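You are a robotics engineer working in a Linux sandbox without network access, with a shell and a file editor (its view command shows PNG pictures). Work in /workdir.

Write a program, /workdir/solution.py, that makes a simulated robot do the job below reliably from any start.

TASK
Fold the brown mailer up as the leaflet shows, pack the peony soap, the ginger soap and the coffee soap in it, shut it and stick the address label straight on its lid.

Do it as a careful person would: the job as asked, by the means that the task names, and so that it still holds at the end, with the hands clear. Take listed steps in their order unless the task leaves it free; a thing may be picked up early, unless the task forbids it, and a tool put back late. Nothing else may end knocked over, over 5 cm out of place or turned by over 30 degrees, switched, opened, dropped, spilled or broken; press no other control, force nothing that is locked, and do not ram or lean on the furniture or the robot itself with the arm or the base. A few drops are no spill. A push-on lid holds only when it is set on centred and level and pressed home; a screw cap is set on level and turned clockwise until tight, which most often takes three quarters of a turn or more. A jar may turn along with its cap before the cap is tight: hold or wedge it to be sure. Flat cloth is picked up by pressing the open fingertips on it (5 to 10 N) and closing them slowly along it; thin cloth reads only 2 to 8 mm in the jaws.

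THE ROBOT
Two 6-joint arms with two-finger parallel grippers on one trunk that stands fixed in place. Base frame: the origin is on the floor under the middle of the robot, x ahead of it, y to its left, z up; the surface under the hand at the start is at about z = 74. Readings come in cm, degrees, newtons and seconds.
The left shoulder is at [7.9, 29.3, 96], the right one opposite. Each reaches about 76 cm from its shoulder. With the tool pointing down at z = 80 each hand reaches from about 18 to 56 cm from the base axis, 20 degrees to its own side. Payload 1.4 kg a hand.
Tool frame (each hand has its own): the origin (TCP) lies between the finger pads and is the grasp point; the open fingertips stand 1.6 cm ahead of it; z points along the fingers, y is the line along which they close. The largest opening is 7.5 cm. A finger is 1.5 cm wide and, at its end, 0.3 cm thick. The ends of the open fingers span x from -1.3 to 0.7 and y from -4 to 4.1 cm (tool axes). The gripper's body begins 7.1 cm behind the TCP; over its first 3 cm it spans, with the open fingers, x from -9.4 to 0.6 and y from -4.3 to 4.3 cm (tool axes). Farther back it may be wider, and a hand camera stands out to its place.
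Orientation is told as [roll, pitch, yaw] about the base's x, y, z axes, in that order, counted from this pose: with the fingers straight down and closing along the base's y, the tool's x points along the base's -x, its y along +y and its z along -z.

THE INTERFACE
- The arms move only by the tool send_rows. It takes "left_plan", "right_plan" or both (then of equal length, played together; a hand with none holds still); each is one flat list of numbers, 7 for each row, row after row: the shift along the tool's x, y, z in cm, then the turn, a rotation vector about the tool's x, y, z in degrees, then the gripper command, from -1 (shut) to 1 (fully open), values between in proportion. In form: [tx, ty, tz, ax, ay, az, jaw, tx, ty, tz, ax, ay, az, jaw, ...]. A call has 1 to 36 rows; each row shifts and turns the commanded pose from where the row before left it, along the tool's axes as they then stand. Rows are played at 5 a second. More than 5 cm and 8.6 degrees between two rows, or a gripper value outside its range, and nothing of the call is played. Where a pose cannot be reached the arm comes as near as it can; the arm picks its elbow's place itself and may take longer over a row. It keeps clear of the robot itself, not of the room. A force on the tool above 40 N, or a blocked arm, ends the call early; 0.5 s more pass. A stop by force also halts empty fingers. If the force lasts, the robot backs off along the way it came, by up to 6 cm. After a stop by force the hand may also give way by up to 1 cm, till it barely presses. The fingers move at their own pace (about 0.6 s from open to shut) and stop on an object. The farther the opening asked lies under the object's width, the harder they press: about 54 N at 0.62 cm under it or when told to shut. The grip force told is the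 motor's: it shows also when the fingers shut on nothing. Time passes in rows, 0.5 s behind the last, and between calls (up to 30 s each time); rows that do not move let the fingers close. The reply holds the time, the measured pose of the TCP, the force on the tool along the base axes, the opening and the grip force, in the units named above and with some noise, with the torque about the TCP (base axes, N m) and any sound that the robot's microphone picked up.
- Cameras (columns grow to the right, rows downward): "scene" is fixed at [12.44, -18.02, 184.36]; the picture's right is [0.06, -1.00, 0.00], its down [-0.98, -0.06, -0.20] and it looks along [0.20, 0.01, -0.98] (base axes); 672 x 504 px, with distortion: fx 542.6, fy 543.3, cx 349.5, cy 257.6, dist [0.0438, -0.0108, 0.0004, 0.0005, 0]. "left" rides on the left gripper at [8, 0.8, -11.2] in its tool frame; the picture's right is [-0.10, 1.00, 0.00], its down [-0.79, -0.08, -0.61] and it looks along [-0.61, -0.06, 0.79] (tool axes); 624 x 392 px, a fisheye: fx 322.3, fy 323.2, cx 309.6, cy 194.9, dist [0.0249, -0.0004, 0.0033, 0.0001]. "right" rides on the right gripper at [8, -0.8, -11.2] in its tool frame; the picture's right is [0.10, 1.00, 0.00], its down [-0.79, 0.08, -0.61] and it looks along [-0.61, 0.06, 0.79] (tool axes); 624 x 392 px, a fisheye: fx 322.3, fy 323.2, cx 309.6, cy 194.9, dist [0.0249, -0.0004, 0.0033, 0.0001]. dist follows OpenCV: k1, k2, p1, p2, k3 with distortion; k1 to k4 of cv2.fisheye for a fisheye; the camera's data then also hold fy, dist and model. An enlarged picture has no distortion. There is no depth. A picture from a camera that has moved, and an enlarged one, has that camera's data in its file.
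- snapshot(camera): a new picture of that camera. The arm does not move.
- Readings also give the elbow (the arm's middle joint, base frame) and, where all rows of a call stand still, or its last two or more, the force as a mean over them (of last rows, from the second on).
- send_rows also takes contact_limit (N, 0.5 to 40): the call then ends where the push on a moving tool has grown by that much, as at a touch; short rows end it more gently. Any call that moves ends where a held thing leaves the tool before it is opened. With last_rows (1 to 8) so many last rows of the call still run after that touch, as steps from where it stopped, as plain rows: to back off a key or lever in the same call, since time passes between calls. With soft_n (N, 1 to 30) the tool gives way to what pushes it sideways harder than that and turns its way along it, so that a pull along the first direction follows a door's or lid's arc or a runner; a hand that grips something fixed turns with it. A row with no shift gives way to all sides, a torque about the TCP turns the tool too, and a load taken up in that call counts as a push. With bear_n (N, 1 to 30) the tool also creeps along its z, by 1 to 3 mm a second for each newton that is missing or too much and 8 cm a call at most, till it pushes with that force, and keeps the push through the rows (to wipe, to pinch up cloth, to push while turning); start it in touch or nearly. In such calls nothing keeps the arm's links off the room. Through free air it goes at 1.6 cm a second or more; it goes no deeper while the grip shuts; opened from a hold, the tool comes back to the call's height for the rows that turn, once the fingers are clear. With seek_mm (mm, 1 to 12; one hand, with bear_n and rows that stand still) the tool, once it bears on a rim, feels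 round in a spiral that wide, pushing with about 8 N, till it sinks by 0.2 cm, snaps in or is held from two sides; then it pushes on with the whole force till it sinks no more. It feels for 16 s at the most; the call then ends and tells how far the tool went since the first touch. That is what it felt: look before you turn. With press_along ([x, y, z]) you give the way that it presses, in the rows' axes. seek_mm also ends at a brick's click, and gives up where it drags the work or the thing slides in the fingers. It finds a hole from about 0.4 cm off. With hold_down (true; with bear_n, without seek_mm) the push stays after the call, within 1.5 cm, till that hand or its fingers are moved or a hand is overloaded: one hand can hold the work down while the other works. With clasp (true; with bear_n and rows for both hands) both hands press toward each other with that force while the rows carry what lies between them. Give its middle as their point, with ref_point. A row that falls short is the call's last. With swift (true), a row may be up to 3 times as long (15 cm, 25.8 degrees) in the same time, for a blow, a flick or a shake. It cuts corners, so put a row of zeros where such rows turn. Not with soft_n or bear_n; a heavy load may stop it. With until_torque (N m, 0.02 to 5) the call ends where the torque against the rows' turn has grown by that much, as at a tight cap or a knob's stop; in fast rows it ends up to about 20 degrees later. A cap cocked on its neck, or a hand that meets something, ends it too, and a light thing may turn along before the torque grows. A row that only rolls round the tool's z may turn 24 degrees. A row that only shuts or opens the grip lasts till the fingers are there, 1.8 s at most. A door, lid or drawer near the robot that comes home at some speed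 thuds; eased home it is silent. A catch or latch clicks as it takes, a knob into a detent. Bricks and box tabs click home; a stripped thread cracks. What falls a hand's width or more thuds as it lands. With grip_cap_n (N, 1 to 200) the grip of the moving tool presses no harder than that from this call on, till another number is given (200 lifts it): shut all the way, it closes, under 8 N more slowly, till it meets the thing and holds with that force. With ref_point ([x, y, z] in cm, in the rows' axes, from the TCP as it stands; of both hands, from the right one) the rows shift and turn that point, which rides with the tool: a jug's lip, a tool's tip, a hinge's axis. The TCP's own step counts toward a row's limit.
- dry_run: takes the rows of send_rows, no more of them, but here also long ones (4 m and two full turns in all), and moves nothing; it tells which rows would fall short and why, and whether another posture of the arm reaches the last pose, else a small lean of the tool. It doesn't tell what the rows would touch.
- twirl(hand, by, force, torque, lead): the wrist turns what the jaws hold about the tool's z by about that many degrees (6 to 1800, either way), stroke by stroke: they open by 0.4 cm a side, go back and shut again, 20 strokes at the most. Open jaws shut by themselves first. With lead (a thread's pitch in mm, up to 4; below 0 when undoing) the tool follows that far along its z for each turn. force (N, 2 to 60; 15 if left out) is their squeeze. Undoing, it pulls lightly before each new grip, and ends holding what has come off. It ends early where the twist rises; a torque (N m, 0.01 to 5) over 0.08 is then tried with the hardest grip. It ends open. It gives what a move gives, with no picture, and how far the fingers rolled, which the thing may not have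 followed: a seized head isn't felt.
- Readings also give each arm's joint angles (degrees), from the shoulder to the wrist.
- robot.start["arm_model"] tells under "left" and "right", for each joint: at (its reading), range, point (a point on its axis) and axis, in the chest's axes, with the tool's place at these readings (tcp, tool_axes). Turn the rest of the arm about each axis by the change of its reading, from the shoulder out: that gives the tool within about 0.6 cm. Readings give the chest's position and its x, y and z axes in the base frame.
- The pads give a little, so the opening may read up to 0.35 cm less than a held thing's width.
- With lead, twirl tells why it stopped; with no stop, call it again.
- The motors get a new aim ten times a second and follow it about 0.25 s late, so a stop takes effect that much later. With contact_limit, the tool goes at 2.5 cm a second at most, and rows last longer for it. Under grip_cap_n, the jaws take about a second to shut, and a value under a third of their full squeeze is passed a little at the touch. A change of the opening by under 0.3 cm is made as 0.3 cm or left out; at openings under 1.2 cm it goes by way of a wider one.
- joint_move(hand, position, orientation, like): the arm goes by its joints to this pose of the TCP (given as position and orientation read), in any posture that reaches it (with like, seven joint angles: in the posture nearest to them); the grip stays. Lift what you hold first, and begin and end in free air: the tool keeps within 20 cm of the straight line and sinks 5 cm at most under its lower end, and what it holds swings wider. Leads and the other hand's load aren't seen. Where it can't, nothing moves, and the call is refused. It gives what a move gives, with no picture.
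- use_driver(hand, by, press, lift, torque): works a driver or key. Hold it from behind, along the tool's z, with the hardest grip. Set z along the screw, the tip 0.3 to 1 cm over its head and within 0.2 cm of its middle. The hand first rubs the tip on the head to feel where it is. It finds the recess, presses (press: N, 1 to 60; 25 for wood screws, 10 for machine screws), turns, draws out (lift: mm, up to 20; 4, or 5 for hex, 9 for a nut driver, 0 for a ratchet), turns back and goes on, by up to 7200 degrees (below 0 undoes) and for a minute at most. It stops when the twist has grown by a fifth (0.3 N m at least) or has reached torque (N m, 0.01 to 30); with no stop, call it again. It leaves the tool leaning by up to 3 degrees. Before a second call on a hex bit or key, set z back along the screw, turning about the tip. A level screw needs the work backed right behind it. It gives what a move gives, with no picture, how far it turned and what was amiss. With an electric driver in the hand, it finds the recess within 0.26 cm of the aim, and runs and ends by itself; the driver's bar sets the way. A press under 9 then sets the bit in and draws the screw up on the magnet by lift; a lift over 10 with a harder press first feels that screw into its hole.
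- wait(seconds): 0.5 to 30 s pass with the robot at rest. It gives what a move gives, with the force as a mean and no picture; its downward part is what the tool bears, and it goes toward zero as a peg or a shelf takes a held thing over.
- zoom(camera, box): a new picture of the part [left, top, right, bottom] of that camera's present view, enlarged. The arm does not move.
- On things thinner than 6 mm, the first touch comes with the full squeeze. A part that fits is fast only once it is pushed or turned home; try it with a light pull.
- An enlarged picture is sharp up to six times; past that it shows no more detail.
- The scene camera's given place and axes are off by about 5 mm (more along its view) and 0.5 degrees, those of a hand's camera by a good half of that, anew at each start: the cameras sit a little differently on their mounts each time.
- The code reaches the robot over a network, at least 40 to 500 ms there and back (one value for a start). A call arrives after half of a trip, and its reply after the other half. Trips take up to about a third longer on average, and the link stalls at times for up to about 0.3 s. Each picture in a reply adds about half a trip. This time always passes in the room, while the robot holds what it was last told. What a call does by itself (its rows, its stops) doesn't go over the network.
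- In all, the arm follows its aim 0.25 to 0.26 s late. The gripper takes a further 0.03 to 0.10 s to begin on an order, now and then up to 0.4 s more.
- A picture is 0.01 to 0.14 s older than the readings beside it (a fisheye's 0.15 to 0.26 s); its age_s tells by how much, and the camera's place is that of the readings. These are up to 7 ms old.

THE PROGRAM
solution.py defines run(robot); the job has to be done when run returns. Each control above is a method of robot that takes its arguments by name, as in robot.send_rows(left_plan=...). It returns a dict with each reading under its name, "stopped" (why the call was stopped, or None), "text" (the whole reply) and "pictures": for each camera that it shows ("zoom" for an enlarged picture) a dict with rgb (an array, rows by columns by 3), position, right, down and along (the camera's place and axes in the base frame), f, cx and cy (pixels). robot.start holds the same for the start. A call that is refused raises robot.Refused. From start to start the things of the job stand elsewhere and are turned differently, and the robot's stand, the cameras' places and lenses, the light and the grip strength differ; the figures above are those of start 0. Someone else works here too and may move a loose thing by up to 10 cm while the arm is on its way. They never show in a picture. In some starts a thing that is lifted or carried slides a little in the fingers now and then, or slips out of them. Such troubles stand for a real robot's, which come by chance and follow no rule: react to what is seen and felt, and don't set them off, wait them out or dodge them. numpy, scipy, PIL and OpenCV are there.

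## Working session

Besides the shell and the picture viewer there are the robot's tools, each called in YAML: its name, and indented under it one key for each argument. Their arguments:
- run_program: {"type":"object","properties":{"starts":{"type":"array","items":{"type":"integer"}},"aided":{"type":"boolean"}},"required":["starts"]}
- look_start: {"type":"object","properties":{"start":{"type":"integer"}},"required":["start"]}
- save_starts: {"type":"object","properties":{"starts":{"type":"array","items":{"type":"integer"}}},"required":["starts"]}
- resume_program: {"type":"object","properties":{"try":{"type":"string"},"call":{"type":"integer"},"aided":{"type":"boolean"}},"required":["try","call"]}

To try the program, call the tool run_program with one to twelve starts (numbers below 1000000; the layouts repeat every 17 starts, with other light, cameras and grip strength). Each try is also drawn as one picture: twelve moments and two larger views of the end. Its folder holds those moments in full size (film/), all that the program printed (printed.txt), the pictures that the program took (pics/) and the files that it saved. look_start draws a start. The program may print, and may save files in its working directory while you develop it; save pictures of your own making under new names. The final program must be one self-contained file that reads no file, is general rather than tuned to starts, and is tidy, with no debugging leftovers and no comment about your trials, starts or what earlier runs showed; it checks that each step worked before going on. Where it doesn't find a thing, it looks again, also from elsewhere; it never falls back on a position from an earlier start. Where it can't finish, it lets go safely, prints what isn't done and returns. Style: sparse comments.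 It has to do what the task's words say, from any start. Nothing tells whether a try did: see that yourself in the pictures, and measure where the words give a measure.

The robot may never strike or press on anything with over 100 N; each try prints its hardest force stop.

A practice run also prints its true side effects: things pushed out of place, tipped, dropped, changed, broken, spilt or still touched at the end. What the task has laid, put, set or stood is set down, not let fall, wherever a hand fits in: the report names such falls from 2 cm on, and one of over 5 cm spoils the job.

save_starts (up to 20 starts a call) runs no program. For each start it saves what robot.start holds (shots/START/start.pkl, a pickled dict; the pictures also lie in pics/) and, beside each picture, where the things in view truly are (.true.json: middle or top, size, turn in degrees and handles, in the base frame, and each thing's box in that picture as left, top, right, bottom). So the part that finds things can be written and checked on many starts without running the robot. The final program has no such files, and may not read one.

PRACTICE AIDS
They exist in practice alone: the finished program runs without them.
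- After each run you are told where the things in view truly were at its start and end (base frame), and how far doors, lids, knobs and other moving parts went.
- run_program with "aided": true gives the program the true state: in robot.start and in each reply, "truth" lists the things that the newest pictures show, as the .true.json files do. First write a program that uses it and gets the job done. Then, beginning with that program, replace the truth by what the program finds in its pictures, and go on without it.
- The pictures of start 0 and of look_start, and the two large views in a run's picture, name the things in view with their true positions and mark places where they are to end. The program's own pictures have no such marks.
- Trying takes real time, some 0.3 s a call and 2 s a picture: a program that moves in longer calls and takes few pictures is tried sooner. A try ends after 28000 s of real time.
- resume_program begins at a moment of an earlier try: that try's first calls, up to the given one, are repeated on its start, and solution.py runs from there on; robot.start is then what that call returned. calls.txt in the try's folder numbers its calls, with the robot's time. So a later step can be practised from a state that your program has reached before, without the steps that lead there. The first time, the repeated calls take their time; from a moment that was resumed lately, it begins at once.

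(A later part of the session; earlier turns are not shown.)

```bash
cd /workdir; sed -n 1100,1640p final_solution.py
```

```text
        d = offsets[16:-16][np.argmax(step + 0.5 * (light[:, 13:-19] - light[:, 19:-13]) / np.percentile(light, 90), axis=1)]
        free = view.camera.inside(uv, 4) & (view.along(view.hidden, uv, normal, offsets[::8]).max(axis=1) == 0)
        seen = free & (step.max(axis=1) > 0.12)
        found = uv + d[:, None] * normal

        def misfit(y):
            return np.r_[dot(pixels(y) - found, normal)[seen], y / spread]

        fit = optimize.least_squares(misfit, y, loss="cauchy", f_scale=max(1.0, reach / 5))
        y = fit.x
    return nudged(T, y), np.sum(np.abs(fit.fun[:-6]) < 1.2) / len(points)


class Block:
    """An upright box on the table, given by its extent in a frame."""

    def __init__(self, frame, x, y, height):
        self.back, self.low, self.high = inv(frame), vec(x[0], y[0], -9), vec(x[1], y[1], height)

    def distance(self, points):
        local = apply(self.back, points)
        out = np.maximum(self.low - local, local - self.high)
        return norm(np.maximum(out, 0)) + np.minimum(out.max(axis=-1), 0)


def soap_block(spot):
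    return Block(on_table(*spot), *[(-x / 2, x / 2) for x in SOAP[:2]], SOAP[2])


def feeder_block(label):
    return Block(on_table(*spot_of(label)), (-3.0, 11.4), (-6.0, 6.0), LABEL_Z + 0.2)


WALLS = Block(np.eye(4), (-HALF_X - 0.3, HALF_X + 0.3), (-HALF_Y - 0.2, HALF_Y + 0.2), 7.1)
LID = Block(np.eye(4), (HALF_X - 0.6, HALF_X + 1.2), (-WING_END, WING_END), 25)


class Room:
    """The table from above: its front and left edge, and what stands on it."""

    CORNER = vec(0, -70)

    def __init__(self, views, place, soaps, label):
        cells = laid_at(np.zeros(3), spots((0, 99, 1), (-70, 69, 1), (0, 0, 1))).reshape(100, 140, 3)
        votes = np.nan_to_num([view.values(view.foreign, cells) for view in views])
        bare = ndimage.binary_opening(votes.min(axis=0) < -0.5, iterations=2)
        known = [soap_block(spot).distance(cells) < 4 for spot in soaps] + [feeder_block(label).distance(cells) < 3]
        known.append(depth_in(apply(inv(place), cells)[..., None, :2]).max(axis=-1) > -2.5)
        parts = ndimage.label(bare | np.any(known, axis=0))[0]
        free = parts == np.bincount(parts[parts > 0]).argmax()
        bare &= free & (votes.sum(axis=0) < -0.3)
        self.front = np.percentile(np.argmax(bare, axis=0)[bare.any(axis=0)], 25) - 0.5
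        self.left = 69.5 - np.percentile(np.argmax(bare[:, ::-1], axis=1)[bare.any(axis=1)], 30)
        free |= (cells[..., 0] < self.front + 2.5) | (cells[..., 1] > self.left - 2.5)
        self.open = ndimage.distance_transform_edt(ndimage.binary_closing(np.pad(free, 4, "edge"), iterations=2)[4:-4, 4:-4]) - 0.5
        self.feeder = feeder_block(label)

    def inset(self, points):
        """How far points lie inside the table's edges."""
        return np.minimum(points[..., 0] - self.front, self.left - points[..., 1])

    def clearance(self, points, blocks=()):
        """The least distance of each set of points from all that stands on the table."""
        i, j = np.moveaxis(np.int32(np.clip(points[..., :2] - self.CORNER + 0.5, 0, np.subtract(self.open.shape, 1))), -1, 0)
        least = np.maximum(self.open[i, j], points[..., 2] - TABLE - 16).min(axis=-1)
        for block in (self.feeder, *blocks):
            low = (points[..., 2] < TABLE + block.high[2] + 3).reshape(-1, points.shape[-2]).any(axis=0)
            least = np.minimum(least, block.distance(points[..., low, :]).min(axis=-1, initial=9))
        return np.minimum(least, points[..., 0].min(axis=-1) - 14)


def facing(along, closing):
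    """Tool axes for fingers that point along one direction and close along another."""
    z = unit(along)
    y = unit(closing - z * dot(z, np.asarray(closing, float)))
    return np.column_stack([np.cross(y, z), y, z])


def tilted(yaw=0.0, lean=0.0, toward=0.0):
    """Tool axes: fingers down, turned by yaw, then leant so that they point toward a compass direction."""
    return rot(rot(EZ, toward) @ -EY, lean) @ rot(EZ, yaw) @ TOOL_DOWN


def tip_of(T, opening, finger):
    """Where a fingertip (1 or -1 along the tool's y, 0 for the middle) is."""
    return apply(T, (0.3, finger * (opening / 2 + 0.12) if finger else 0, 1.6))


def touch(place, R, opening=None, finger=0, force=(0, 0, 0), torque=(0, 0, 0)):
    """The step that puts a fingertip at a place."""
    tip = tip_of(np.eye(4), opening, finger)
    return Step(pose(np.asarray(place, float) - R @ tip, R), opening, force, tip, torque)


def lifted(step, by, opening=None):
    return Step(shifted(step.T, by), step.opening if opening is None else opening)


def backed(step, by, opening=None):
    return lifted(step, -by * step.T[:3, 2], opening)


def both(path):
    return dict.fromkeys(HANDS, path)


def sweep(start, end, step=10):
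    return np.linspace(start, end, int(np.ceil(abs(end - start) / step)) + 1)


def own(hand, name):
    """A panel's name, given its name in the mirror image that the hand's steps are written in."""
    return re.sub("left|right", lambda m: hand if m.group() == "left" else OTHER[hand], name)


def off_trunk(hand, step, where):
    """How far a hand stays ahead of the robot's trunk, for each of many spots of the step's frame."""
    parts = hand_parts(hand, 0)
    whole, palm = (laid_at(where, apply(step.T, points))[..., 0].min(axis=1) for points in (np.vstack(parts), parts[4]))
    return np.minimum(whole - 14, palm - 18.4)


PARK = touch((2, 16, 13), tilted(-80, 22, -85), OPEN)
OVERSEE = touch((-3, 17, 12), tilted(-30, 27, -40), OPEN)
REST = touch((33, 34, 95), tilted(-20, 10, 0), OPEN)
SURVEY = [touch((32, 19, 97), tilted(-30, 10, 0), OPEN), touch((42, 30, 94), tilted(-85, 26, 0), OPEN),
          touch((42, 35, 95), tilted(0, 14, 0), OPEN), touch((40, 45, 93), tilted(-70, 28, 35), OPEN),
          touch((47, 25, 96), tilted(-40, 30, 0), OPEN), touch((30, 38, 95), tilted(-50, 8, 0), OPEN)]
SOAP_SPOTS = spots((18, 76, 1.2), (-14, 56, 1.2), (0, 165, 15))
LABEL_SPOTS = spots((22, 64, 1.5), (-54, -8, 1.5), (-60, 60, 10))
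SOAPS = ("peony", "ginger", "coffee")
EASY = 14.0


class Job:
    """What is known of the things on the table, and the means to look and move in the mailer's frame.

    Steps in that frame are written for the left hand and mirrored for the right.
    """

    def __init__(self, robot):
        self.robot = robot
        self.arms = Arms(robot)
        self.track = Tracker(self.arms)
        self.room = self.label = self.packing = None
        self.soaps, self.locked, self.packed, self.shifts, self.misses = {}, [], [], [], []
        self.calibrated = self.in_row = self.labelled = False

    @property
    def place(self):
        return self.track.place

    @property
    def angles(self):
        return self.track.angles

    def picture(self, hand):
        return View(hand, self.robot.snapshot(camera=hand)["pictures"][hand], self.arms)

    def glance(self, *hands, moved=(0.5, 2), shapes=()):
        """Refines the estimate of a mailer that a hand holds."""
        self.track.may_have_moved(*moved)
        self.track.fit([self.picture(hand) for hand in hands], shapes)

    def look(self, *hands, shapes=()):
        """Brings the mailer's estimate up to date. Returns False where it lay somewhere else than expected."""
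        self.views = [self.picture(hand) for hand in hands]
        spot = spot_of(self.place)
        where = spots_round(spot, 12, 1.5, 24, 4)
        scores = mailer_scores(self.views, self.place, self.angles, where)
        near = scores[np.all(np.abs(where - spot) < (2, 2, 5), axis=1)].max()
        if scores.max() < 0.1:
            raise Lost
        stayed = near > 0.65 * scores.max() or scores.max() < 0.2
        where = spots_round(where[np.argmax(scores)], 1.5, 0.5, 4, 1)
        outlined = on_table(*where[np.argmax(mailer_scores(self.views, self.place, self.angles, where))])
        if stayed:
            trials = [(self.place, (0, 0), (), 0), (outlined, (1, 3), (), 0.15), (self.place, (0.3, 1), hands, 0.19)]
        else:
            trials = [(outlined, (1, 3), (), 0), (outlined, (1, 3), hands, 0.15)]
        self.track.fit_best(self.views, shapes, trials)
        return stayed

    def measure(self, hand, name, angles):
        self.look(hand, shapes=[{name: a} for a in angles])
        return self.angles[name]

    def move(self, paths, **options):
        paths = {h: [step.mirrored(SIDE[h]) for step in as_steps(p)] for h, p in paths.items()}
        return self.arms.move(paths, self.place, **options)

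    def local(self, hand, step):
        """A step in the base frame as it is written in the mailer's."""
        return step.placed(inv(self.place)).mirrored(SIDE[hand])

    def at(self, hand):
        return self.local(hand, Step(self.arms[hand].at)).T

    def step(self, hand):
        return self.local(hand, self.arms[hand].step)

    def travel(self, goals, height=9.5):
        """Moves hands over the mailer, with the fingertips at least this high on the way."""
        paths = {}
        for hand, goal in goals.items():
            if self.arms[hand].adrift:
                self.arms.anchor(hand)
            here = Step(self.at(hand), self.arms[hand].step.opening)
            if np.any(gap(self.step(hand).T, goal.T) > (0.3, 1)) or here.opening != goal.opening:
                paths[hand] = [lifted(s, EZ * max(0, height + 1.6 - s.T[2, 3])) for s in (here, goal)] + [goal]
        if paths:
            self.move(paths, rest=2)

    def rest(self, *hands):
        self.travel({h: self.local(h, REST.mirrored(SIDE[h])) for h in hands})

    def margin(self, hand, path):
        return min(self.arms[hand].margin(self.place @ step.mirrored(SIDE[hand]).T) for step in as_steps(path))

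    def reach(self, hand, steps):
        """How much steps in the base frame have to spare, as in ease, with nothing but the robot itself in the way."""
        return min(min(self.arms[hand].margin(step.T), 5 * off_trunk(hand, step, np.zeros((1, 3)))[0]) for step in steps)

    def ease(self, keys, where, blocks=(), apart=0):
        """How much hand poses have to spare, for each of many spots of their frame: in degrees of joint travel,
        with a centimetre of room counted as five degrees. Any two of them are to keep the forearms so far apart."""
        frames, least = on_table(*where.T), np.full(len(where), EASY)
        keys = [(hand, step.mirrored(SIDE[hand])) for hand, step in keys]
        for hand, step in keys:
            least = np.minimum(least, self.arms[hand].margin(frames @ step.T))
        for hand, step in keys:
            live = least > -15
            points = laid_at(where[live], apply(step.T, hand_points(hand, step.opening)))
            spare = 5 * np.minimum(self.room.clearance(points, blocks), off_trunk(hand, step, where[live]))
            for tip in (tip_of(step.T, step.opening, finger) for finger in (1, -1)):
                if tip[2] < 0.55:
                    inset = self.room.inset(laid_at(where[live], [tip])[:, 0])
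                    spare = np.minimum(spare, 5 * np.maximum(inset, -inset - 1.5))
            least[live] = np.minimum(least[live], spare)
        live = least > -15
        limbs = [[self.arms[h].kin.limb(frames[live] @ step.T) for hand, step in keys if hand == h and apart] for h in HANDS]
        for left, right in itertools.product(*limbs):
            gaps = norm(left[:, :, None] - right[:, None])
            least[live] = np.minimum(least[live], 5 * (np.minimum(gaps[:, :4].min(axis=(1, 2)), gaps[..., :4].min(axis=(1, 2))) - apart))
        return least


def sight_soaps(job, views, kinds):
    """Notes where the wanted soaps lie, each from the picture that shows it best."""
    seen = [find_soaps(view, view.without(job.place, job.angles), SOAP_SPOTS) for view in views]
    for kind in kinds:
        fits = [found[kind] for found in seen if kind in found]
        if fits:
            job.soaps[kind] = max(fits, key=lambda fit: fit[0])[1]


def sight_label(view, where):
    """The label's pose on its feeder and how well it fits."""
    spot, score = find_label(view, where)
    T, share = fit_label(view, shifted(on_table(*spot), LABEL_Z * EZ), vec(2, 2, 0.5, 1.5, 1.5, 8))
    return T, score * share


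def survey(job):
    """Looks the table over till the blank, the soaps and the label are found."""
    job.arms.move({h: shifted(job.arms[h].goal, 2 * EZ) for h in HANDS})
    views, placed, labels = [], False, []
    for k, step in enumerate(SURVEY):
        job.arms.move({h: step.mirrored(SIDE[h]) for h in HANDS}, rest=3)
        views += [job.picture(h) for h in HANDS]
        if k < 2:
            continue
        if not placed:
            spot, score = find_mailer(views, {})
            if score < 0.4:
                continue
            placed, job.track.place = True, on_table(*spot)
            for hand in HANDS:
                job.track.fit_mount(hand, [view for view in views if view.source == hand])
            job.track.fit(views)
        fresh = views[2 * len(labels):]
        sight_soaps(job, fresh[::2], [kind for kind in SOAPS if kind not in job.soaps])
        labels += [sight_label(view, LABEL_SPOTS) for view in fresh[1::2]]
        job.label, fit = max(labels, key=lambda label: label[1])
        if len(job.soaps) == len(SOAPS) and fit > 0.33:
            job.room = Room(views, job.place, job.soaps.values(), job.label)
            return
    raise Failed("the blank, the label or a soap was not found")


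def calibrate(job):
    """Looks at the blank from close by in several postures, to learn the arms' errors."""
    for yaw, lean, *tip in ((-80, 15, 0, 17, 12), (-20, 10, -1, 14, 11), (-110, 30, 2, 13, 10), (-60, 20, 1, 16, 12)):
        job.travel(both(touch(tip, tilted(yaw, lean, -60), OPEN)))
        job.look(*HANDS)
    job.calibrated = True


PLACES = spots((33, 48, 1.5), (-8, 24, 2), (-25, 25, 5))
BASE_CORNERS = box_corners((-HALF_X, HALF_X), (-HALF_Y, HALF_Y), (0,))


def outline(shape):
    return edge_points(shape)[::5]


class Task:
    """A part of the job. It can be done in several ways; keys are the hand poses that a way depends on."""

    shape, ways, tries, tried, apart = {}, [None], 4, (), 17
    soap = mapped = None
    overhang = 0.0

    def ease(self, job, where):
        """For each way and each spot of the mailer, how much there is to spare."""
        room = np.minimum(job.room.clearance(laid_at(where, outline(self.shape))) + 0.5,
                          job.room.inset(laid_at(where, BASE_CORNERS)).min(axis=1) + self.overhang)
        return np.minimum([job.ease(self.keys(way), where, apart=self.apart) for way in self.ways], 6 * room)

    def way(self, job, spot):
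        """The easiest way; those that were tried in vain count less."""
        tried = [sum(way is other for other in self.tried) for way in self.ways]
        return self.ways[np.argmax(self.ease(job, spot[None])[:, 0] - 2.5 * np.array(tried))]


def soaps_covered(job, shape, where, stuck):
    """How many soaps would be in the way, for each spot of the mailer. Those that can't be moved count far more."""
    points = laid_at(where, np.vstack([outline(shape), (0, HALF_Y + 1 if shape else INNER_END + 2, 0)]))
    return np.sum([(soap_block(spot).distance(points).min(axis=1) < 1.8) * (20 if kind in stuck else 1)
                   for kind, spot in job.soaps.items()], axis=0)


def plan(job, tasks, stuck):
    """A spot for the mailer for each task, with room to spare and few moves. The first is None if it can stay."""
    here = spot_of(job.place)
    where = np.vstack([here, PLACES])
    apart = norm((where[:, None] - where) * (1, 1, 0.3))
    cost, onward, covered = np.zeros(len(where)), [], {}
    for task in tasks[::-1]:
        if len(task.shape) not in covered:
            covered[len(task.shape)] = 7 * soaps_covered(job, task.shape, where, stuck)
        moving = (apart > 0) * (9 + 0.15 * apart) + covered[len(task.shape)] * ((apart > 0) | (task is tasks[0]))
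        if task.mapped is None:
            task.mapped = task.ease(job, PLACES).max(axis=0)
        ease = np.r_[task.ease(job, here[None]).max(), task.mapped]
        cost = cost + 0.12 * (EASY - ease) ** 2 + 8 * np.maximum(0, 4 - ease) + 0.02 * norm((where - (39, 1, 0)) * (1, 1, 0.5))
        if job.locked and task.soap in job.soaps:
            cost = cost + 6 * np.clip(3 - soap_access(job, task.soap, where), 0, 10)
        total = cost + moving
        cost = total.min(axis=1)
        onward.append(total.argmin(axis=1))
    chosen = [0]
    for step in onward[::-1]:
        chosen.append(step[chosen[-1]])
    return where[chosen[1:]], chosen[1] != 0


def route_to(job, target):
    """Spots along a way for the mailer to a target, round whatever stands on the table."""
    start = spot_of(job.place)
    vias = spots((-9, 9, 3), (-9, 9, 3), (0, 1, 0.125))
    vias = vias * (1, 1, 0) + start + (target - start) * np.column_stack([0.5 + 0 * vias[:, :2], vias[:, 2]])
    s = np.linspace(0, 1, 13)[:, None, None]
    routes = np.swapaxes(np.vstack([start + s * (vias - start), vias + s[1:] * (target - vias)]), 0, 1)
    spare = np.minimum(job.room.clearance(laid_at(routes, outline(job.angles))),
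                       job.room.inset(laid_at(routes, BASE_CORNERS)).min(axis=-1) + 2)
    lacking = np.maximum(0, np.minimum(2.5, np.linspace(spare[0, 0], spare[0, -1], spare.shape[1])) - spare)
    steps = norm(np.diff(routes, axis=1) * (1, 1, 0.35))
    return routes[np.argmin(steps.sum(axis=1) + 0.5 * (steps ** 2).sum(axis=1) + 3 * (lacking ** 2).sum(axis=1))]


def slide_blank(job, route):
    """Slides the blank under two fingertips, as far along a route as they can take it in one stroke."""
    handles = [(0, 14), (0, -14), (1, 8), (1, -8)]
    flat = max(job.angles.values()) < 8
    if flat:
        handles += [(0, 21), (0, -21), (0, 0), (-9, 7), (-9, -7), (9, 12), (9, -12), (18, 7), (18, -7), (18, 0), (26, 0)]
    tips = laid_at(route, [(*handle, CARD) for handle in handles])
    strokes = {}
    for hand in HANDS:
        strokes[hand] = []
        for k in range(len(handles)):
            options = []
            for lean in (10, 19, 30)[:2 + flat]:
                R = tilted(0, lean, -50)
                where = tips[:, k] * (1, 1, 0)
                ease = np.minimum(job.ease([(hand, touch(0.6 * EZ, R, 0))], where), 5 * job.room.inset(where))
                options.append((np.minimum.accumulate(ease), R))
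            strokes[hand].append(max(options, key=lambda option: option[0].clip(0, 8).sum()))

    def reach(pair):
        a, b = pair
        ease = np.minimum(strokes["left"][a][0], strokes["right"][b][0])
        return np.sum(np.minimum.accumulate(np.minimum(ease, 5 * (tips[:, a, 1] - tips[:, b, 1] - 19))) > 5)

    pair = max(np.ndindex(len(handles), len(handles)), key=reach)
    count, pair = reach(pair), dict(zip(HANDS, pair))
    if count < 2:
        raise Failed("the blank lies out of reach")

    def pressing(hand, n, force=(0, 0, 0)):
        return touch(tips[n, pair[hand]], Step(pose(R=strokes[hand][pair[hand]][1])).mirrored(SIDE[hand]).T[:3, :3], 0, force=force)

    job.travel({h: job.local(h, lifted(pressing(h, 0), 9 * EZ, OPEN)) for h in HANDS})
    before = job.place
    if not job.look(*HANDS) or norm(job.place[:3, 3] - before[:3, 3]) > 2:
        return
    tips = apply(job.place @ inv(before), tips[:1]) * np.linspace(1, 0, len(tips))[:, None, None] \
        + tips - tips[:1] * np.linspace(1, 0, len(tips))[:, None, None]
    job.arms.move({h: [lifted(pressing(h, 0), z * EZ) for z in (4, 1.2)] for h in HANDS}, speed=12, rest=1)
    job.arms.move({h: [pressing(h, 0), pressing(h, 0, -5 * EZ)] for h in HANDS}, speed=4, rest=1)
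    held = [apply(inv(job.place) @ job.arms[h].at, (0.3, 0, 1.6)) for h in HANDS]
    marks = np.unique(np.r_[np.arange(0, count, 3), count - 1])
    job.arms.move({h: [pressing(h, b, 2.3 * unit(tips[b, pair[h]] - tips[a, pair[h]]) - 5 * EZ) for a, b in zip(marks, marks[1:])]
                   for h in HANDS}, speed=7, rest=2)
    ends = [apply(job.arms[h].at, (0.3, 0, 1.6)) for h in HANDS]
    turn = atan2(*(ends[0] - ends[1])[1::-1]) - atan2(*(held[0] - held[1])[1::-1])
    job.track.place = on_table(*(np.mean(ends, axis=0) - rot(EZ, turn) @ np.mean(held, axis=0))[:2], turn)
    job.arms.move({h: [Step(job.arms[h].at, 0), Step(shifted(job.arms[h].at, 3 * EZ), 0),
                       Step(shifted(job.arms[h].at, 10 * EZ), OPEN)] for h in HANDS}, speed=14, rest=2)
    job.track.may_have_moved(1, 4)
    job.look(*HANDS)


def at_side(y, z, tilt, lean, opening, force=(0, 0)):
    """The step with the inner fingertip at a place in the box's cross-section."""
    return touch((0.3 + (lean - 12) / 16, y, z), rot(EX, -tilt) @ tilted(0, lean, 0), opening, -1, (0, *force))


def astride_side(z, opening, press=0.0):
    """The step with a side wall between the fingers, leant so far that the palm reaches the wall's top."""
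    return Step(at_side(10.5 - opening / 2, z, 0, 46, opening).T, opening, -press * EZ, (0.4, 0, -7))


def take_wall(job, hand):
    """Grips a locked side wall. Returns whether it is between the fingers."""
    job.travel({hand: astride_side(9.5, 4.5)})
    job.move({hand: [astride_side(6, 3.5), astride_side(2.6, 2.8)]}, speed=10, rest=1)
    job.arms.grip({hand: 0})
    return job.arms[hand].width > 0.45


def let_go(job, hands, opening=3.5, by=8 * EZ):
    steps = {h: Step(job.at(h), opening) for h in hands}
    job.move({h: [job.step(h).toward(Step(step.T, job.step(h).opening), x) for x in (0.4, 0.8, 1, 1)]
              + [step, step, lifted(step, by)] for h, step in steps.items()}, speed=14)


def oversee(job, moved=(0.6, 2), shapes=()):
    job.travel(both(OVERSEE))
    job.track.may_have_moved(*moved)
    return job.look(*HANDS, shapes=shapes)


def carry_box(job, route):
    """Slides the box along a route by a locked side wall."""
    hand = job.locked[0]
    job.rest(OTHER[hand])
    if take_wall(job, hand):
        grasp = inv(job.place) @ job.arms[hand].at
        job.arms.move({hand: [on_table(*spot) @ grasp for spot in route[6::6]]}, speed=10, spin=20, rest=2)
        job.track.place = on_table(*spot_of(job.arms[hand].at @ inv(grasp)))
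    let_go(job, [hand])
    oversee(job, (1, 3))


def beside_box(away=0.0, push=0.0):
    return at_side(HALF_Y + 0.3 + away, 3.8, 22, 14, 0, (-push, 0))


def clasp_box(job, route):
    """Slides the shut box along a route between the two hands."""
    job.travel(both(lifted(beside_box(2), 6 * EZ)))
    job.move(both([beside_box(1.5), beside_box(0.3), beside_box(), beside_box(0, 6)]), speed=8, rest=1)
    job.arms.move({h: [beside_box(0, 6).mirrored(SIDE[h]).placed(on_table(*spot)) for spot in route[6::6]] for h in HANDS},
                  speed=7, spin=15, rest=2)
    job.track.place = on_table(*route[-1])
    job.move(both([beside_box(), beside_box(2), lifted(beside_box(2), 6 * EZ)]), speed=10)
    oversee(job, (1, 3))


SLOTS = {"peony": 5.0, "ginger": 0.0, "coffee": -5.0}
PACKING = [(0, 30), (0.8, 36), (-1.2, 22), (-1.8, 17), (1.5, 42)]
MOVING = [(0, 15), (0, 28), (0, 4), (0, 41), (0, -8), (-2.4, 48)]
SKEWS = [(0, 0)] + [(a * roll, b * yaw) for roll, yaw in ((10, 14), (13, 22)) for a in (1, -1) for b in (1, -1)]
GATE = vec(-1, 28, 9)
INTO_BOX = touch((-2, 2, 11), tilted(0, 26, 0), OPEN)
WATCH = lifted(OVERSEE, 5 * EY)
TUCKED = 60


def on_soap(grasp, opening=6.8, up=0.0, back=0.0):
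    """The step that has a soap's width between the fingers, in the soap's own frame."""
    offset, lean, turn, roll, yaw = grasp
    R = rot(EZ, turn + yaw) @ rot(EX, roll) @ tilted(0, lean, 0)
    return backed(touch((offset * cos(turn), 0, max(0.75, 0.4 + 3.4 * sin(abs(roll))) + up), R, opening), back)


def soap_keys(grasp):
    return [("left", step) for step in (on_soap(grasp), on_soap(grasp, 6.8, 2.5, 4), on_soap(grasp, 5, 8))]


def off_box(job, grasp, where, boxes):
    """How far hand and forearm stay from the open box in a grasp, for many spots of the soap or for many of the box."""
    back, least = np.linalg.inv(on_table(*boxes.T)), 9
    for hand, step in soap_keys(grasp):
        limb = job.arms[hand].kin.limb(on_table(*where.T) @ step.T)
        for points, radius in ((laid_at(where, apply(step.T, hand_points(hand, step.opening))), 0), (limb, 5)):
            local = points @ np.swapaxes(back[:, :3, :3], 1, 2) + back[:, None, :3, 3]
            least = np.minimum(least, np.min([block.distance(local).min(axis=1) for block in (WALLS, LID)], axis=0) - radius)
    return least


def soap_ease(job, kind, grasp, where, box):
    """How much there is to spare in taking or leaving a soap at each of some spots, with the open box at a place or None."""
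    ease = job.ease(soap_keys(grasp), where, [soap_block(spot) for other, spot in job.soaps.items() if other != kind])
    if box is not None:
        live = ease > -15
        ease[live] = np.minimum(ease[live], 5 * off_box(job, grasp, where[live], spot_of(box)[None]))
    return ease


def soap_access(job, kind, boxes):
    """How much there is to spare in taking a soap where it lies, for each of many spots of the open box."""
    spot = job.soaps[kind][None]
    free = {grasp: soap_ease(job, kind, grasp, spot, None)[0] for grasp in packing_grasps()}
    if max(free.values()) < 4:
        free.update(best_grasp(job, kind, moving_grasps(hold), None) for hold in MOVING)
    return np.max([np.minimum(free[grasp], 5 * off_box(job, grasp, spot, boxes)) for grasp in sorted(free, key=free.get)[-4:]], axis=0)


def standing_box(job):
    return job.place if job.locked else None


def best_grasp(job, kind, grasps, box):
    """The plainest of some grasps that goes well for a soap where it lies, and how well. Those that missed count less."""
    eases = [soap_ease(job, kind, grasp, job.soaps[kind][None], box)[0] - 0.3 * abs(grasp[3]) - 3 * job.misses.count((kind, grasp))
             for grasp in grasps]
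    return grasps[np.argmax(eases)], max(eases)
```

```bash
cd /workdir; sed -n 1640,2200p final_solution.py
```

```text
def packing_grasps():
    return [(offset, lean, turn, 0, 0) for offset, lean in PACKING for turn in (0, 180)]


def moving_grasps(hold):
    return [(*hold, turn, *skew) for skew in SKEWS for turn in (0, 180)]


def round_the_lid(step):
    """The way between the gate beside the box and a step over the table, for a hand that must pass the upright lid."""
    high = lifted(step, EZ * max(0, 10.5 - step.T[2, 3]))
    return [lifted(high, EY * max(0, GATE[1] - high.T[1, 3])), high]


def go_left(job, step):
    """Takes the left hand to a step given in the base frame."""
    goal = job.local("left", step)
    if job.locked:
        here = Step(job.at("left"), OPEN)
        near = norm(here.T[:2, 3] - goal.T[:2, 3]) < 6 and gap(here.T, goal.T)[1] < 30
        job.move({"left": ([] if near else round_the_lid(here)[::-1] + round_the_lid(goal)) + [goal]}, rest=3)
    else:
        job.travel({"left": goal}, 7.5)


def search_soap(job, kind):
    """Looks for a soap all over the table. Returns whether it was found."""
    job.soaps.pop(kind, None)
    job.rest("right")
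    for step in SURVEY[1:] + SURVEY[:1]:
        go_left(job, lifted(step, EY * max(0, 28 - job.local("left", step).T[1, 3]) * bool(job.locked)))
        sight_soaps(job, [job.picture("left")], [other for other in SOAPS if other not in job.packed])
        if kind in job.soaps:
            return True
    return False


def watch_box(job, moved=(0.3, 1)):
    """Looks at the box with the right hand. Returns False where it lay somewhere else than expected."""
    job.travel({"right": WATCH})
    job.track.may_have_moved(*moved)
    return job.look("right")


def take_soap(job, kind, grasp):
    """Picks a soap up. Returns False if it is to be tried anew."""
    spot = job.soaps[kind]
    go_left(job, on_soap(grasp, OPEN, 2.5, 5).placed(on_table(*spot)))
    view = job.picture("left")
    found = find_soaps(view, view.without(job.place, job.angles), spots_round(spot, 13.2, 1.2, 90, 15))
    if kind not in found:
        job.misses.append((kind, grasp))
        if not search_soap(job, kind):
            raise Failed(f"the {kind} soap was not found")
        return False
    change = found[kind][1] - spot
    change[2] = wrap(change[2], 180)
    job.soaps[kind] = spot = spot + change
    if norm(change[:2]) > 2.5 or abs(change[2]) > 15:
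        return False
    frame = on_table(*spot)
    job.arms.move({"left": on_soap(grasp, up=2.2)}, frame, speed=10, rest=1)
    job.arms.settle("left")
    job.arms.move({"left": [on_soap(grasp, up=z) for z in (1.4, 0.8, 0.4, 0.15, 0)]}, frame, rest=1)
    job.arms.grip({"left": 0}, grip_cap_n=30)
    if holds_soap(job):
        return True
    job.misses.append((kind, grasp))
    job.arms.move({"left": [on_soap(grasp, OPEN)] * 3 + [on_soap(grasp, OPEN, 6)]}, frame, speed=10, grip_cap_n=200)
    if job.locked:
        watch_box(job, (1, 4))
    return False


def holds_soap(job):
    return 3.9 < job.arms["left"].width < 5.9


def footprint(shape):
    return np.vstack([edge_points(shape), edge_points(shape, -3)[::2]])


def storage(job, kind, grasp, busy, interim):
    """The best spot to lay a soap at, away from busy points and, unless it is an interim one, easy to pack from; and how good it is."""
    room = job.room
    where = spots((room.front + 4, 75 if interim else 66, 2), (14, room.left - 3, 2), (-60, 60, 15)) + (0, 0, grasp[2])
    rim = laid_at(where, np.vstack([*border(SOAP, 0, 1), EZ]))
    taken = np.vstack([busy, apply(job.place, footprint(job.angles))])
    spare = np.min([spatial.KDTree(taken[:, :2]).query(rim[..., :2])[0].min(axis=1) - 1, room.inset(rim).min(axis=1) + 0.5,
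                    room.clearance(rim, [soap_block(spot) for other, spot in job.soaps.items() if other != kind])], axis=0)
    where, spare = where[spare >= min(0.3, spare.max())], spare[spare >= min(0.3, spare.max())]
    score = np.minimum(5 * spare, soap_ease(job, kind, grasp, where, standing_box(job)))
    if not interim:
        score = np.minimum(score, np.max([soap_ease(job, kind, g, where, job.packing) for g in packing_grasps()], axis=0))
    best = np.argmax(score - 0.06 * norm(where[:, :2] - job.soaps[kind][:2]) - 0.02 * np.abs(wrap(where[:, 2], 180)))
    return where[best], score[best]


def aside(job, kind, choices, enough=2.5):
    """A grasp and a spot for laying a soap aside, by the first choice of storage that is good enough, or None."""
    options = [best_grasp(job, kind, moving_grasps(hold), standing_box(job)) for hold in MOVING]
    options.sort(key=lambda option: -option[1])
    least = np.clip(options[0][1], 1 if job.locked else -8, 6)
    for choice, grasp in itertools.product(choices, [grasp for grasp, ease in options if ease >= least]):
        spot, score = storage(job, kind, grasp, *choice)
        if score > enough:
            return grasp, spot


def move_soap(job, kind, choices, enough=2.5):
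    """Lays a soap aside. Returns whether there is a place for it."""
    found = aside(job, kind, choices, enough)
    if not found:
        return False
    grasp, spot = found
    job.rest("right")
    if not take_soap(job, kind, grasp):
        return True
    up = 8.5 if max(job.angles.values()) > 8 else 3
    job.arms.move({"left": [on_soap(grasp, 0, up).placed(on_table(*s)) for s in (job.soaps[kind], spot)]}, speed=14, rest=1)
    job.arms.move({"left": [on_soap(grasp, 0, z) for z in (1.2, 0.6, 0.2, -0.1, -0.3)]}, on_table(*spot), speed=9, rest=1)
    kept = holds_soap(job)
    job.arms.move({"left": [on_soap(grasp)] * 3 + [on_soap(grasp, up=6)]}, on_table(*spot), speed=12, grip_cap_n=200)
    job.soaps[kind] = spot
    job.shifts.append(kind)
    if not kept and not search_soap(job, kind):
        raise Failed(f"the {kind} soap slipped and was not found")
    return True


def give_way(job, kind, busy):
    """Moves another soap off a place where this one can be laid. Returns whether that helps."""
    for other in [other for other in job.soaps if other != kind and job.shifts.count(other) < 3]:
        lying = job.soaps.pop(other)
        found = aside(job, kind, [(busy, True)])
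        job.soaps[other] = lying
        if found:
            needed = laid_at(found[1], np.vstack([*border(SOAP, 0, 1), apply(on_soap(found[0]).T, hand_points("left", 6.8))]))
            if move_soap(job, other, [(np.vstack([busy, needed[needed[:, 2] < TABLE + SOAP[2] + 1]]), True)]):
                return True
    return False


def busy_points(job, tasks, places, route):
    """Low points of the mailer and the hands in the work to come."""
    points = [laid_at(route, edge_points(job.angles)[::2]).reshape(-1, 3)]
    if job.locked:
        points.append(laid_at(route, apply(astride_side(2, 3).T, hand_points("left", 3))).reshape(-1, 3))
    for task, spot in zip(tasks, places):
        points.append(laid_at(spot, footprint(task.shape)))
        for hand, step in task.keys(task.way(job, spot)):
            points.append(laid_at(spot, apply(step.mirrored(SIDE[hand]).T, hand_points(hand, step.opening))))
    points = np.vstack(points)
    return points[points[:, 2] < TABLE + SOAP[2] + 1]


def make_room(job, tasks):
    """Moves soaps and the mailer till the first of the tasks can be done."""
    stuck = set()
    for _ in range(20):
        places, moving = plan(job, tasks, stuck)
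        route = route_to(job, places[0]) if moving else places[:1]
        now, ahead = (busy_points(job, tasks[:n], places, route) for n in (1, len(tasks)))
        flat = max(job.angles.values()) < 8
        job.packing = on_table(*next((spot for spot, task in zip(places, tasks) if task.soap), places[0]))
        for kind in sorted(job.soaps.keys() - stuck, key=lambda kind: -job.soaps[kind][0]):
            near, later = (soap_block(job.soaps[kind]).distance(busy).min(initial=9) for busy in (now, ahead))
            due = flat or tasks[0].soap == kind and not moving
            awkward = due and best_grasp(job, kind, packing_grasps(), job.packing)[1] < (2 if kind in job.shifts else 4)
            if near < 1.0:
                choices = [(ahead, False), (now, False), (now, True)]
                if job.shifts.count(kind) >= 5 or not (move_soap(job, kind, choices) or give_way(job, kind, now)):
                    stuck.add(kind)
                break
            if job.shifts.count(kind) < (2 if flat else 5) and (awkward or flat and later < 0.5):
                if move_soap(job, kind, [(ahead, False)], 6 if flat and later >= 0.5 else 2.5):
                    break
        else:
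            if not moving:
                return
            (clasp_box if job.angles["lid"] > TUCKED else carry_box if job.locked else slide_blank)(job, route)
    raise Failed("no room could be made for the work")


def slot_filled(job, view, kind):
    """Whether a picture shows a soap's paper band, paler than the card, at its place in the box."""
    rgb = cv2.GaussianBlur(view.camera.rgb.astype(np.float32), (0, 0), 1.5) + 15
    band = spots((-0.7, 2.3, 0.3), (-1.8, 1.8, 0.3), (2.3, 2.3, 1)) + SLOTS[kind] * EY
    wall = spots((HALF_X, HALF_X, 1), (-8, 8, 1), (3, 6, 1))
    band, wall = (view.values(np.log(rgb[..., 0] / rgb[..., 2]), apply(job.place, points)) for points in (band, wall))
    return np.mean(band < np.nanmedian(wall) - 0.25) > 0.3


def in_slot(kind, grasp, opening=0.0, up=0.0, aside=0.0):
    """The step that has a soap at its place in the box; the outer ones go in tilted, to keep the finger off the wall."""
    y = SLOTS[kind]
    tilt = 10 * np.sign(y)
    frame = pose((0.8, y - aside * (y <= 0), CARD + SOAP[1] / 2 * sin(abs(tilt)) + up), rot(EX, tilt))
    return on_soap((*grasp[:2], 0, 0, 0), opening).placed(frame)


def set_in(job, kind, grasp):
    """Lowers the held soap beside its neighbour and closes the gap."""
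    for aside in (0.8, 1.5):
        job.move({"left": [in_slot(kind, grasp, 0, up, aside) for up in (5, 2.6)]}, speed=8, rest=1)
        job.arms.settle("left")
        way = ((1.6, aside), (0.9, aside), (0.5, aside), (0.3, 0.3), (0, 0), (-0.3, 0))
        job.move({"left": [in_slot(kind, grasp, 0, *point) for point in way]}, speed=5, rest=1)
        if job.at("left")[2, 3] < in_slot(kind, grasp, up=0.6).T[2, 3] or not holds_soap(job):
            break


BOX = {"front": 90, "back": 90, **{h + part: 90 for h in HANDS for part in (" outer", " top", " inner", " front ear", " back ear")}}


class Pack(Task):
    shape, tries = BOX, 7

    def __init__(self, kind):
        self.soap, self.trouble = kind, f"the {kind} soap is not packed"

    def keys(self, way):
        return [("left", in_slot(self.soap, grasp, 5.3, up)) for grasp in PACKING[:3] for up in (0, 8)]

    def done(self, job):
        return self.soap in job.packed

    def attempt(self, job, way):
        kind = self.soap
        if not watch_box(job):
            return
        grasps = [g for g in packing_grasps() if job.margin("left", [in_slot(kind, g, 0, up) for up in (0, 8)]) > 3]
        grasp = best_grasp(job, kind, grasps or packing_grasps(), job.place)[0]
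        if not take_soap(job, kind, grasp):
            return
        over = in_slot(kind, grasp, 0, 8.1, 0.8)
        gate = lifted(in_slot("ginger", grasp), GATE - EZ)
        job.move({"left": round_the_lid(Step(job.at("left"), 0))[::-1] + [gate, over]}, speed=16, rest=2)
        watch_box(job)
        if holds_soap(job):
            set_in(job, kind, grasp)
        kept = holds_soap(job)
        free = lifted(job.step("left"), -0.25 * (SLOTS[kind] <= 0) * EY, 5.3)
        job.move({"left": [free] * 3 + [lifted(free, 2.2 * EZ), lifted(over, EZ, 5.3)]}, speed=10, grip_cap_n=200)
        job.travel({"left": INTO_BOX})
        job.look("left")
        if slot_filled(job, job.views[0], kind) or not search_soap(job, kind) and kept:
            job.packed.append(kind)
            job.soaps.pop(kind, None)
        elif kind not in job.soaps:
            raise Failed(f"the {kind} soap slipped and was not found")


def beside_row(side, y, lean):
    """The step with the shut fingers in the gap between the row of soaps and a side wall."""
    return touch((0.8, side * y, 1.3), rot(EX, 22 * side) @ tilted(0, lean, 0), 0)


class CloseRow(Task):
    """Nudges the outer soaps inward, so that the lid's wings will pass them."""

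    shape, trouble, ways = BOX, "the soaps are not in a row", [30, 25, 35]

    def keys(self, lean):
        return [("left", backed(beside_row(side, 9.2, lean), by)) for side in (-1, 1) for by in (0, 4)]

    def done(self, job):
        return job.in_row

    def attempt(self, job, lean):
        job.travel({"left": INTO_BOX, "right": WATCH})
        if not job.look(*HANDS):
            return
        for side in (-1, 1):
            wide, close = beside_row(side, 9.2, lean), beside_row(side, 7.75, lean)
            job.move({"left": [lifted(backed(wide, 4), 2 * EZ), backed(wide, 2.2)]}, speed=12, rest=1)
            job.arms.settle("left")
            job.move({"left": [backed(wide, 1), wide]}, speed=4, rest=1)
            job.move({"left": [close, close]}, speed=3, rest=1)
            job.move({"left": [wide.toward(close, 0.5), backed(close, 5)]}, speed=8)
        job.move({"left": Step(INTO_BOX.T, 0)})
        job.in_row = True


CREASE_LENGTH = {"front": 21, "back": 21, "lid": 19.5, "tuck": 18.4, "side": 11.6, "wing": 10.5, "ear": 6.25}


def set_by(angle):
    """The angle to which a crease springs back after being bent so far."""
    return max(0.0, 0.6 * (angle - 15))


def resistance(kind, angle, rest):
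    """The torque (N cm) that holds a crease at an angle, given the angle at which it rests."""
    peak = max(angle, max(rest, 0) / 0.6 + 15)
    share = max(0.0, angle - set_by(peak)) / (peak - set_by(peak))
    return CREASE_LENGTH[kind] * np.interp(peak, (30, 55), (3.2, 1.7)) * share


def pushing(frame, edge, outward, R, finger, depth, force=0.0, away=None, opening=5.0):
    """The step in which a finger lies against the outer face of a panel, depth inside a point of its edge.

    While the panel is still low the finger also bears on that edge, to carry it by friction.
    """
    edge = apply(frame, (*edge, CARD / 2))
    along, push = frame[:3, :3] @ vec(*outward, 0), frame[:3, 2]
    slant = min(0, wrap(atan2(R[:, 2] @ push, -R[:, 2] @ along) - 60) + 60)
    down, side = push * sin(slant) - along * cos(slant), push * cos(slant) + along * sin(slant)
    away = max(-1.0, slant / 35) if away is None else away
    tip = edge + min(depth, (edge[2] - 0.6) / max(0.1, -down[2]) if slant else depth) * down - (0.25 + away) * side
    return touch(tip, R, opening, finger, force * push - along * (force > 0) * np.interp(slant, (-35, -10), (2.5 + 0.5 * force, 0)))


def land(job, steps):
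    """Brings hands down gently until they press as their steps say."""
    job.move({h: [lifted(s, 1.5 * EZ), lifted(s, 0.8 * EZ)] for h, s in steps.items()}, speed=8, rest=1)
    job.arms.settle(*steps)
    job.move({h: [lifted(s, z * EZ) for z in (0.4, 0.1, -0.2)] + [lifted(s, 0).toward(s, x) for x in (0.3, 0.6, 1)]
              for h, s in steps.items()})


def stand_back(job):
    job.travel(both(PARK))


class Pry(Task):
    """Clamps a flap between a fingertip in its crease and one beyond its edge and rolls it up, till it stays up enough.

    A way is the hand, a point of the crease, the direction of the flap and the hand's posture.
    """

    tries = 7

    def __init__(self, name, kind, length, angle, enough, ways):
        self.name, self.kind, self.length, self.angle, self.enough, self.ways = name, kind, length, angle, enough, ways
        self.trouble = f"the {name} flap would not lift"
        self.clamp = max(13, 1.9 * resistance(kind, 15, 0) / length)

    def rolled(self, way, angle, opening, press=0.0, offset=(0, 0)):
        _, hinge, outward, R = way
        outward = vec(*outward, 0)
        tip = vec(*hinge, CARD) + offset[0] * outward + offset[1] * EZ
        return touch(tip, rot(np.cross(outward, EZ), angle - 2) @ R, opening, -np.sign(R[:, 1] @ outward), -press * EZ)

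    def down(self, way):
        return self.rolled(way, -0.3, min(OPEN, self.length + 1.2), offset=(-0.35, 0))

    def keys(self, way):
        return [(way[0], step) for step in (self.down(way), lifted(self.down(way), 7 * EZ), self.rolled(way, self.angle, self.length))]

    def done(self, job):
        return job.angles[self.name] > self.enough

    def attempt(self, job, way):
        hand, rest, down = way[0], job.angles[self.name], self.down(way)
        press = 18 + 2 * (self.tries % 3)

        def clamped(angle):
            step = self.rolled(way, angle, self.length - 0.3, np.interp(angle, (15, 35), (press, 0.9 * self.clamp)))
            step.opening -= 0.3 + min(angle / 10, 1)
            return step

        job.rest(OTHER[hand])
        job.travel({hand: lifted(down, (2.5 + self.length * sin(rest)) * EZ)})
        if not job.look(hand) or norm(job.step(hand).T[:2, 3] - down.T[:2, 3]) > 2:
            return
        turns = [a for a in (0, 0, 1, 2, 4, 7, *sweep(10, self.angle, 5)) if a < 25 or job.margin(hand, clamped(a)) > 2]
        land(job, {hand: Step(down.T, down.opening, (0, 0, -12))})
        job.move({hand: Step(down.T, self.length - 0.4, (0, 0, -12))}, rest=5, grip_cap_n=20)
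        job.move({hand: [clamped(a) for a in turns]}, grip_cap_n=self.clamp)
        if self.kind == "front" and rest < 8:
            loose = [self.rolled(way, a, OPEN, 0.9 * self.clamp) for a in (turns[-1], turns[-1], 3)]
            job.move({hand: loose + [clamped(a) for a in (3, 3, 3, *turns[4:])]})
        job.move({hand: [self.rolled(way, turns[-1], OPEN, offset=(0, 0.3)), self.rolled(way, 27, OPEN, offset=(0, 2)),
                         lifted(down, 7 * EZ, OPEN)]}, rest=2, grip_cap_n=200)
        job.track.may_have_moved(0.4, 1.5)
        job.measure(hand, self.name, np.arange(0, 46, 3))


def pry_front():
    ways = [(hand, (-HALF_X, y), (-1, 0), tilted(-90, lean, -90)) for hand in HANDS for y in (6, -3.5) for lean in (12, 20, 27)]
    return Pry("front", "front", WALL, 48, 17, ways)


def sideways(side, x, y, leans):
    return [(hand, (x, sign * y), (0, sign), tilted(0, lean, 0)) for hand, sign in ((side, 1), (OTHER[side], -1)) for lean in leans]


def pry_side(side):
    return Pry(side + " inner", "side", INNER_END - INNER_Y, 60, 18, sideways(side, 0, INNER_Y, (10, 18, 26)))


def pry_back_ear(side):
    return Pry(side + " back ear", "ear", EAR_END - EAR_Y, 55, 14, sideways(side, 8.6, EAR_Y, (15, 22, 28)))


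class PushOver(Task):
    """Folds a raised flap right over with one finger, so that it springs back to upright, while the other hand holds the base.

    A way is the hand, its posture and the other hand's step.
    """

    apart = 18.5

    def __init__(self, name, kind, edge, outward, angle, depth, enough, ways):
        self.name, self.kind, self.edge, self.outward, self.angle, self.depth = name, kind, edge, outward, angle, depth
        self.enough, self.ways, self.trouble = enough, ways, f"the {name} would not stand up"

    def step(self, way, angle, force=0.0, away=None):
        hand, R, _ = way
        name = own(hand, self.name)
        return pushing(fold({name: angle})[name], self.edge, self.outward, R, np.sign(R[:, 1] @ vec(*self.outward, 0)),
                       self.depth, force, away)

    def keys(self, way):
        steps = [lifted(self.step(way, 20), 6 * EZ)] + [self.step(way, a) for a in (20, 90, self.angle)]
        return [(way[0], step) for step in steps] + [(OTHER[way[0]], lifted(way[2], z * EZ)) for z in (0, 8)]

    def done(self, job):
        return job.angles[self.name] > self.enough

    def attempt(self, job, way):
        hand, _, hold = way
        rest, end = job.angles[self.name], self.angle
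        lever = np.subtract(self.edge, PANELS[own(hand, self.name)][1]) @ self.outward - self.depth

        def bracing(push):
            brace = hold.placed(np.eye(4))
            brace.load[:2] -= 0.8 * push.load[:2] * (1, -1)
            return brace

        stand_back(job)
        job.travel({OTHER[hand]: lifted(hold, 3 * EZ)})
        if not job.look(*HANDS):
            return
        land(job, {OTHER[hand]: hold})
        start = self.step(way, rest, away=0.8)
        job.travel({hand: lifted(start, 4 * EZ)})
        job.move({hand: lifted(start, 0.2 * EZ)}, speed=8, rest=1)
        job.arms.settle(hand)
        arc = [self.step(way, a, 0.1 + resistance(self.kind, a, rest) / np.interp(a, (65, 120), (lever + self.depth, lever)))
               for a in (rest, rest, *sweep(rest, max(rest, 60), 5), *sweep(max(rest, 60) + 10, end))]
        job.move({hand: arc, OTHER[hand]: [bracing(step) for step in arc]}, speed=8, rest=1)
        job.move({hand: [self.step(way, end + 4, x * resistance(self.kind, end, rest) / lever) for x in (1.8, 2.6, 3.3)]}, rest=1)
        back = [self.step(way, a, resistance(self.kind, a, set_by(end)) / lever, 0.0) for a in sweep(end, set_by(end), 15)]
        clear = self.step(way, set_by(end) - 8, away=1.0)
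        job.move({hand: back + [clear, lifted(clear, 5 * EZ)]}, speed=12)
        stand_back(job)
        job.track.may_have_moved(0.5, 2)
        ears = [h + " front ear" for h in HANDS if self.name == "front"]
        job.look(*HANDS, shapes=[{self.name: a, **dict.fromkeys(ears, np.interp(a, (65, 90), (0, -45)))} for a in np.arange(0, 100, 4)])


def on_base(x, lean, opening, yaw=0):
    return touch((x, 5.5, CARD), tilted(yaw, lean, yaw), opening, force=(0, 0, -22))


def stand_front():
    ways = [(hand, rot(EY, -lean) @ tilted(-90, 27, -90), on_base(3.8, holder, OPEN))
            for holder in (5, 14) for hand in HANDS for lean in (23, 30)]
    return PushOver("front", "front", (-HALF_X - WALL, 6.5), (-1, 0), 170, 1.8, 72, ways)


def stand_back_ear(side):
    holders = on_base(1, 5, 5), on_base(1, 14, 5), on_base(1.5, 22, 5, -60), on_base(1.5, 30, 5, -60)
    ways = [(side, rot(EY, -lean) @ tilted(0, 30, -50), holder) for holder in holders for lean in (0, 8, 15)]
    return PushOver(side + " back ear", "ear", (8.7, EAR_END), (0, 1), 168, 1.6, 78, ways)


def on_front(angle, y, height, force=(0, 0, 0), opening=0.0, lean=20):
    """The step that has the front wall between the fingertips, at a height along the wall."""
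    wall = fold({"front": angle})["front"]
    return touch(apply(wall, (-HALF_X - height, y, CARD / 2)), rot(EY, angle - 90) @ tilted(-90, lean, -90), opening, force=force)


def behind_front_ear(angle, force=0.0, away=0.0):
    ear = fold({"front": 88, "left front ear": angle})["left front ear"]
    behind = np.interp(angle, (-45, 0, 40, 90), (3.0, 2.4, 1.7, 0.45)) + away
    return touch(apply(ear, (-HALF_X - 3.8, EAR_Y + 3.4, CARD / 2 - behind)), tilted(0, 12, -90), 0, force=force * ear[:3, 2])


class TurnInFrontEar(Task):
    """Swings an ear of the standing front wall inward, while the other hand holds that wall."""

    def __init__(self, side):
        self.hand, self.name, self.trouble = side, side + " front ear", f"the {side} front ear would not stay in"

    def keys(self, way):
        ear = [lifted(behind_front_ear(-45), 7 * EZ)] + [behind_front_ear(a) for a in (-45, 60, 172)]
        return [(self.hand, step) for step in ear] + [(OTHER[self.hand], on_front(88, 5.5, z)) for z in (4.3, 9)]

    def done(self, job):
        return job.angles[self.name] > 78

    def attempt(self, job, way):
        hand, holder = self.hand, OTHER[self.hand]
        wall, rest = job.angles["front"], job.angles[self.name]
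        stand_back(job)
        job.travel({holder: on_front(wall, 5.5, 9, opening=3)})
        job.move({holder: on_front(wall, 5.5, 4.3, opening=3)}, speed=10, rest=1)
        job.arms.grip({holder: 0})
        job.move({holder: on_front(88, 5.5, 4.3, (0, 0, -10))}, speed=5, rest=1)
        start = behind_front_ear(rest, away=1.0)
        job.travel({hand: lifted(start, 5 * EZ)})
        job.move({hand: start}, speed=10, rest=1)
        job.move({hand: [behind_front_ear(a, resistance("ear", a, rest) / 3.0) for a in sweep(rest, 172)]}, speed=8, rest=1)
        back = [behind_front_ear(a, resistance("ear", a, 93) / 3.4) for a in sweep(170, 93, 15)]
        clear = behind_front_ear(85, away=0.8)
        job.move({hand: back + [clear, lifted(clear, 5 * EZ)]}, speed=12)
        job.move({holder: [on_front(wall, 5.5, 4.3), on_front(wall, 5.5, 4.3, opening=3), on_front(wall, 5.5, 9, opening=3)]}, speed=12)
        stand_back(job)
        job.track.may_have_moved(0.5, 2)
        job.look(*HANDS, shapes=[{self.name: a} for a in np.arange(-52, 100, 6)])


def on_back_ear(stage, angle, opening=0.0, press=0.0):
    """The step that has a standing back ear between the fingers: taken at one angle of the back wall, turned to another."""
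    _, start, _, lean = stage
    along, out = (np.interp(start, (0, 29, 58), values) for values in ((2.8, 2.6, 3.7), (2.7, 2.4, 3.0)))
    tip = apply(fold({"back": start, "left back ear": 90})["left back ear"], (HALF_X + along, EAR_Y + out, CARD / 2))
    hinge = vec(HALF_X, EAR_Y, CARD / 2)
    T = turn_about(hinge, -EY, angle - start) @ touch(tip, tilted(0, max(lean, start - 55), 0)).T
    torque = resistance("back", angle, 0) if press else 0
    return Step(T, opening, -press * EZ, apply(inv(T), hinge), -torque * EY)


def stages_of(way, rest):
    """Hand, first and last angle and lean for each stage of raising the back wall."""
    hands, shares, leans = zip(*way)
    angles = rest + (87 - rest) * vec(0, *shares)
    return list(zip(hands, angles, angles[1:], leans))


def raise_back(job, stages, held):
    """Lifts the back wall by its ears, hand over hand. The last hand goes on holding it, and with it the blank."""
    job.travel({stage[0]: lifted(on_back_ear(stage, stage[1], 3.5), 5 * EZ) for stage in stages[:2 - held]})
    for stage in stages:
        hand, start, end, _ = stage
        job.move({hand: [lifted(on_back_ear(stage, start, 3.5), 5 * EZ), on_back_ear(stage, start, 3.5)]}, speed=12, rest=1)
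        job.arms.settle(hand)
        job.arms.grip({hand: 0})
        if held:
            holder = job.step(OTHER[hand])
            free, shares = Step(holder.T, 3.5), (0.3, 0.6, 0.9, 1)
            job.move({hand: [on_back_ear(stage, start).toward(on_back_ear(stage, start, press=14), x) for x in shares],
                      OTHER[hand]: [holder.toward(Step(holder.T, 0), x) for x in shares] + [free] * 3 + [backed(free, 5)]}, speed=12)
        job.move({hand: [on_back_ear(stage, a, press=15) for a in (start, *sweep(start, end, 6))]}, rest=1)
        held = True
    job.travel({"left": lifted(OVERSEE, vec(2, 2, -1), 0)})
    job.track.may_have_moved(0.8, 1.5)
    job.track.expect({"back": 87}, 5)
    return job.measure("left", "back", np.arange(30, 94, 4))


def roll_side(job, hand):
    """Carries a side wall up, rolls its inner wall over the ears and presses on the top till the tabs click."""
    low = min(2.0, 0.3 + 3.3 * sin(job.angles[hand + " inner"]))
    start = at_side(25.1, low, 45, 12, 0)
    job.travel({hand: lifted(start, 0.7 * EY + 5 * EZ)})
```

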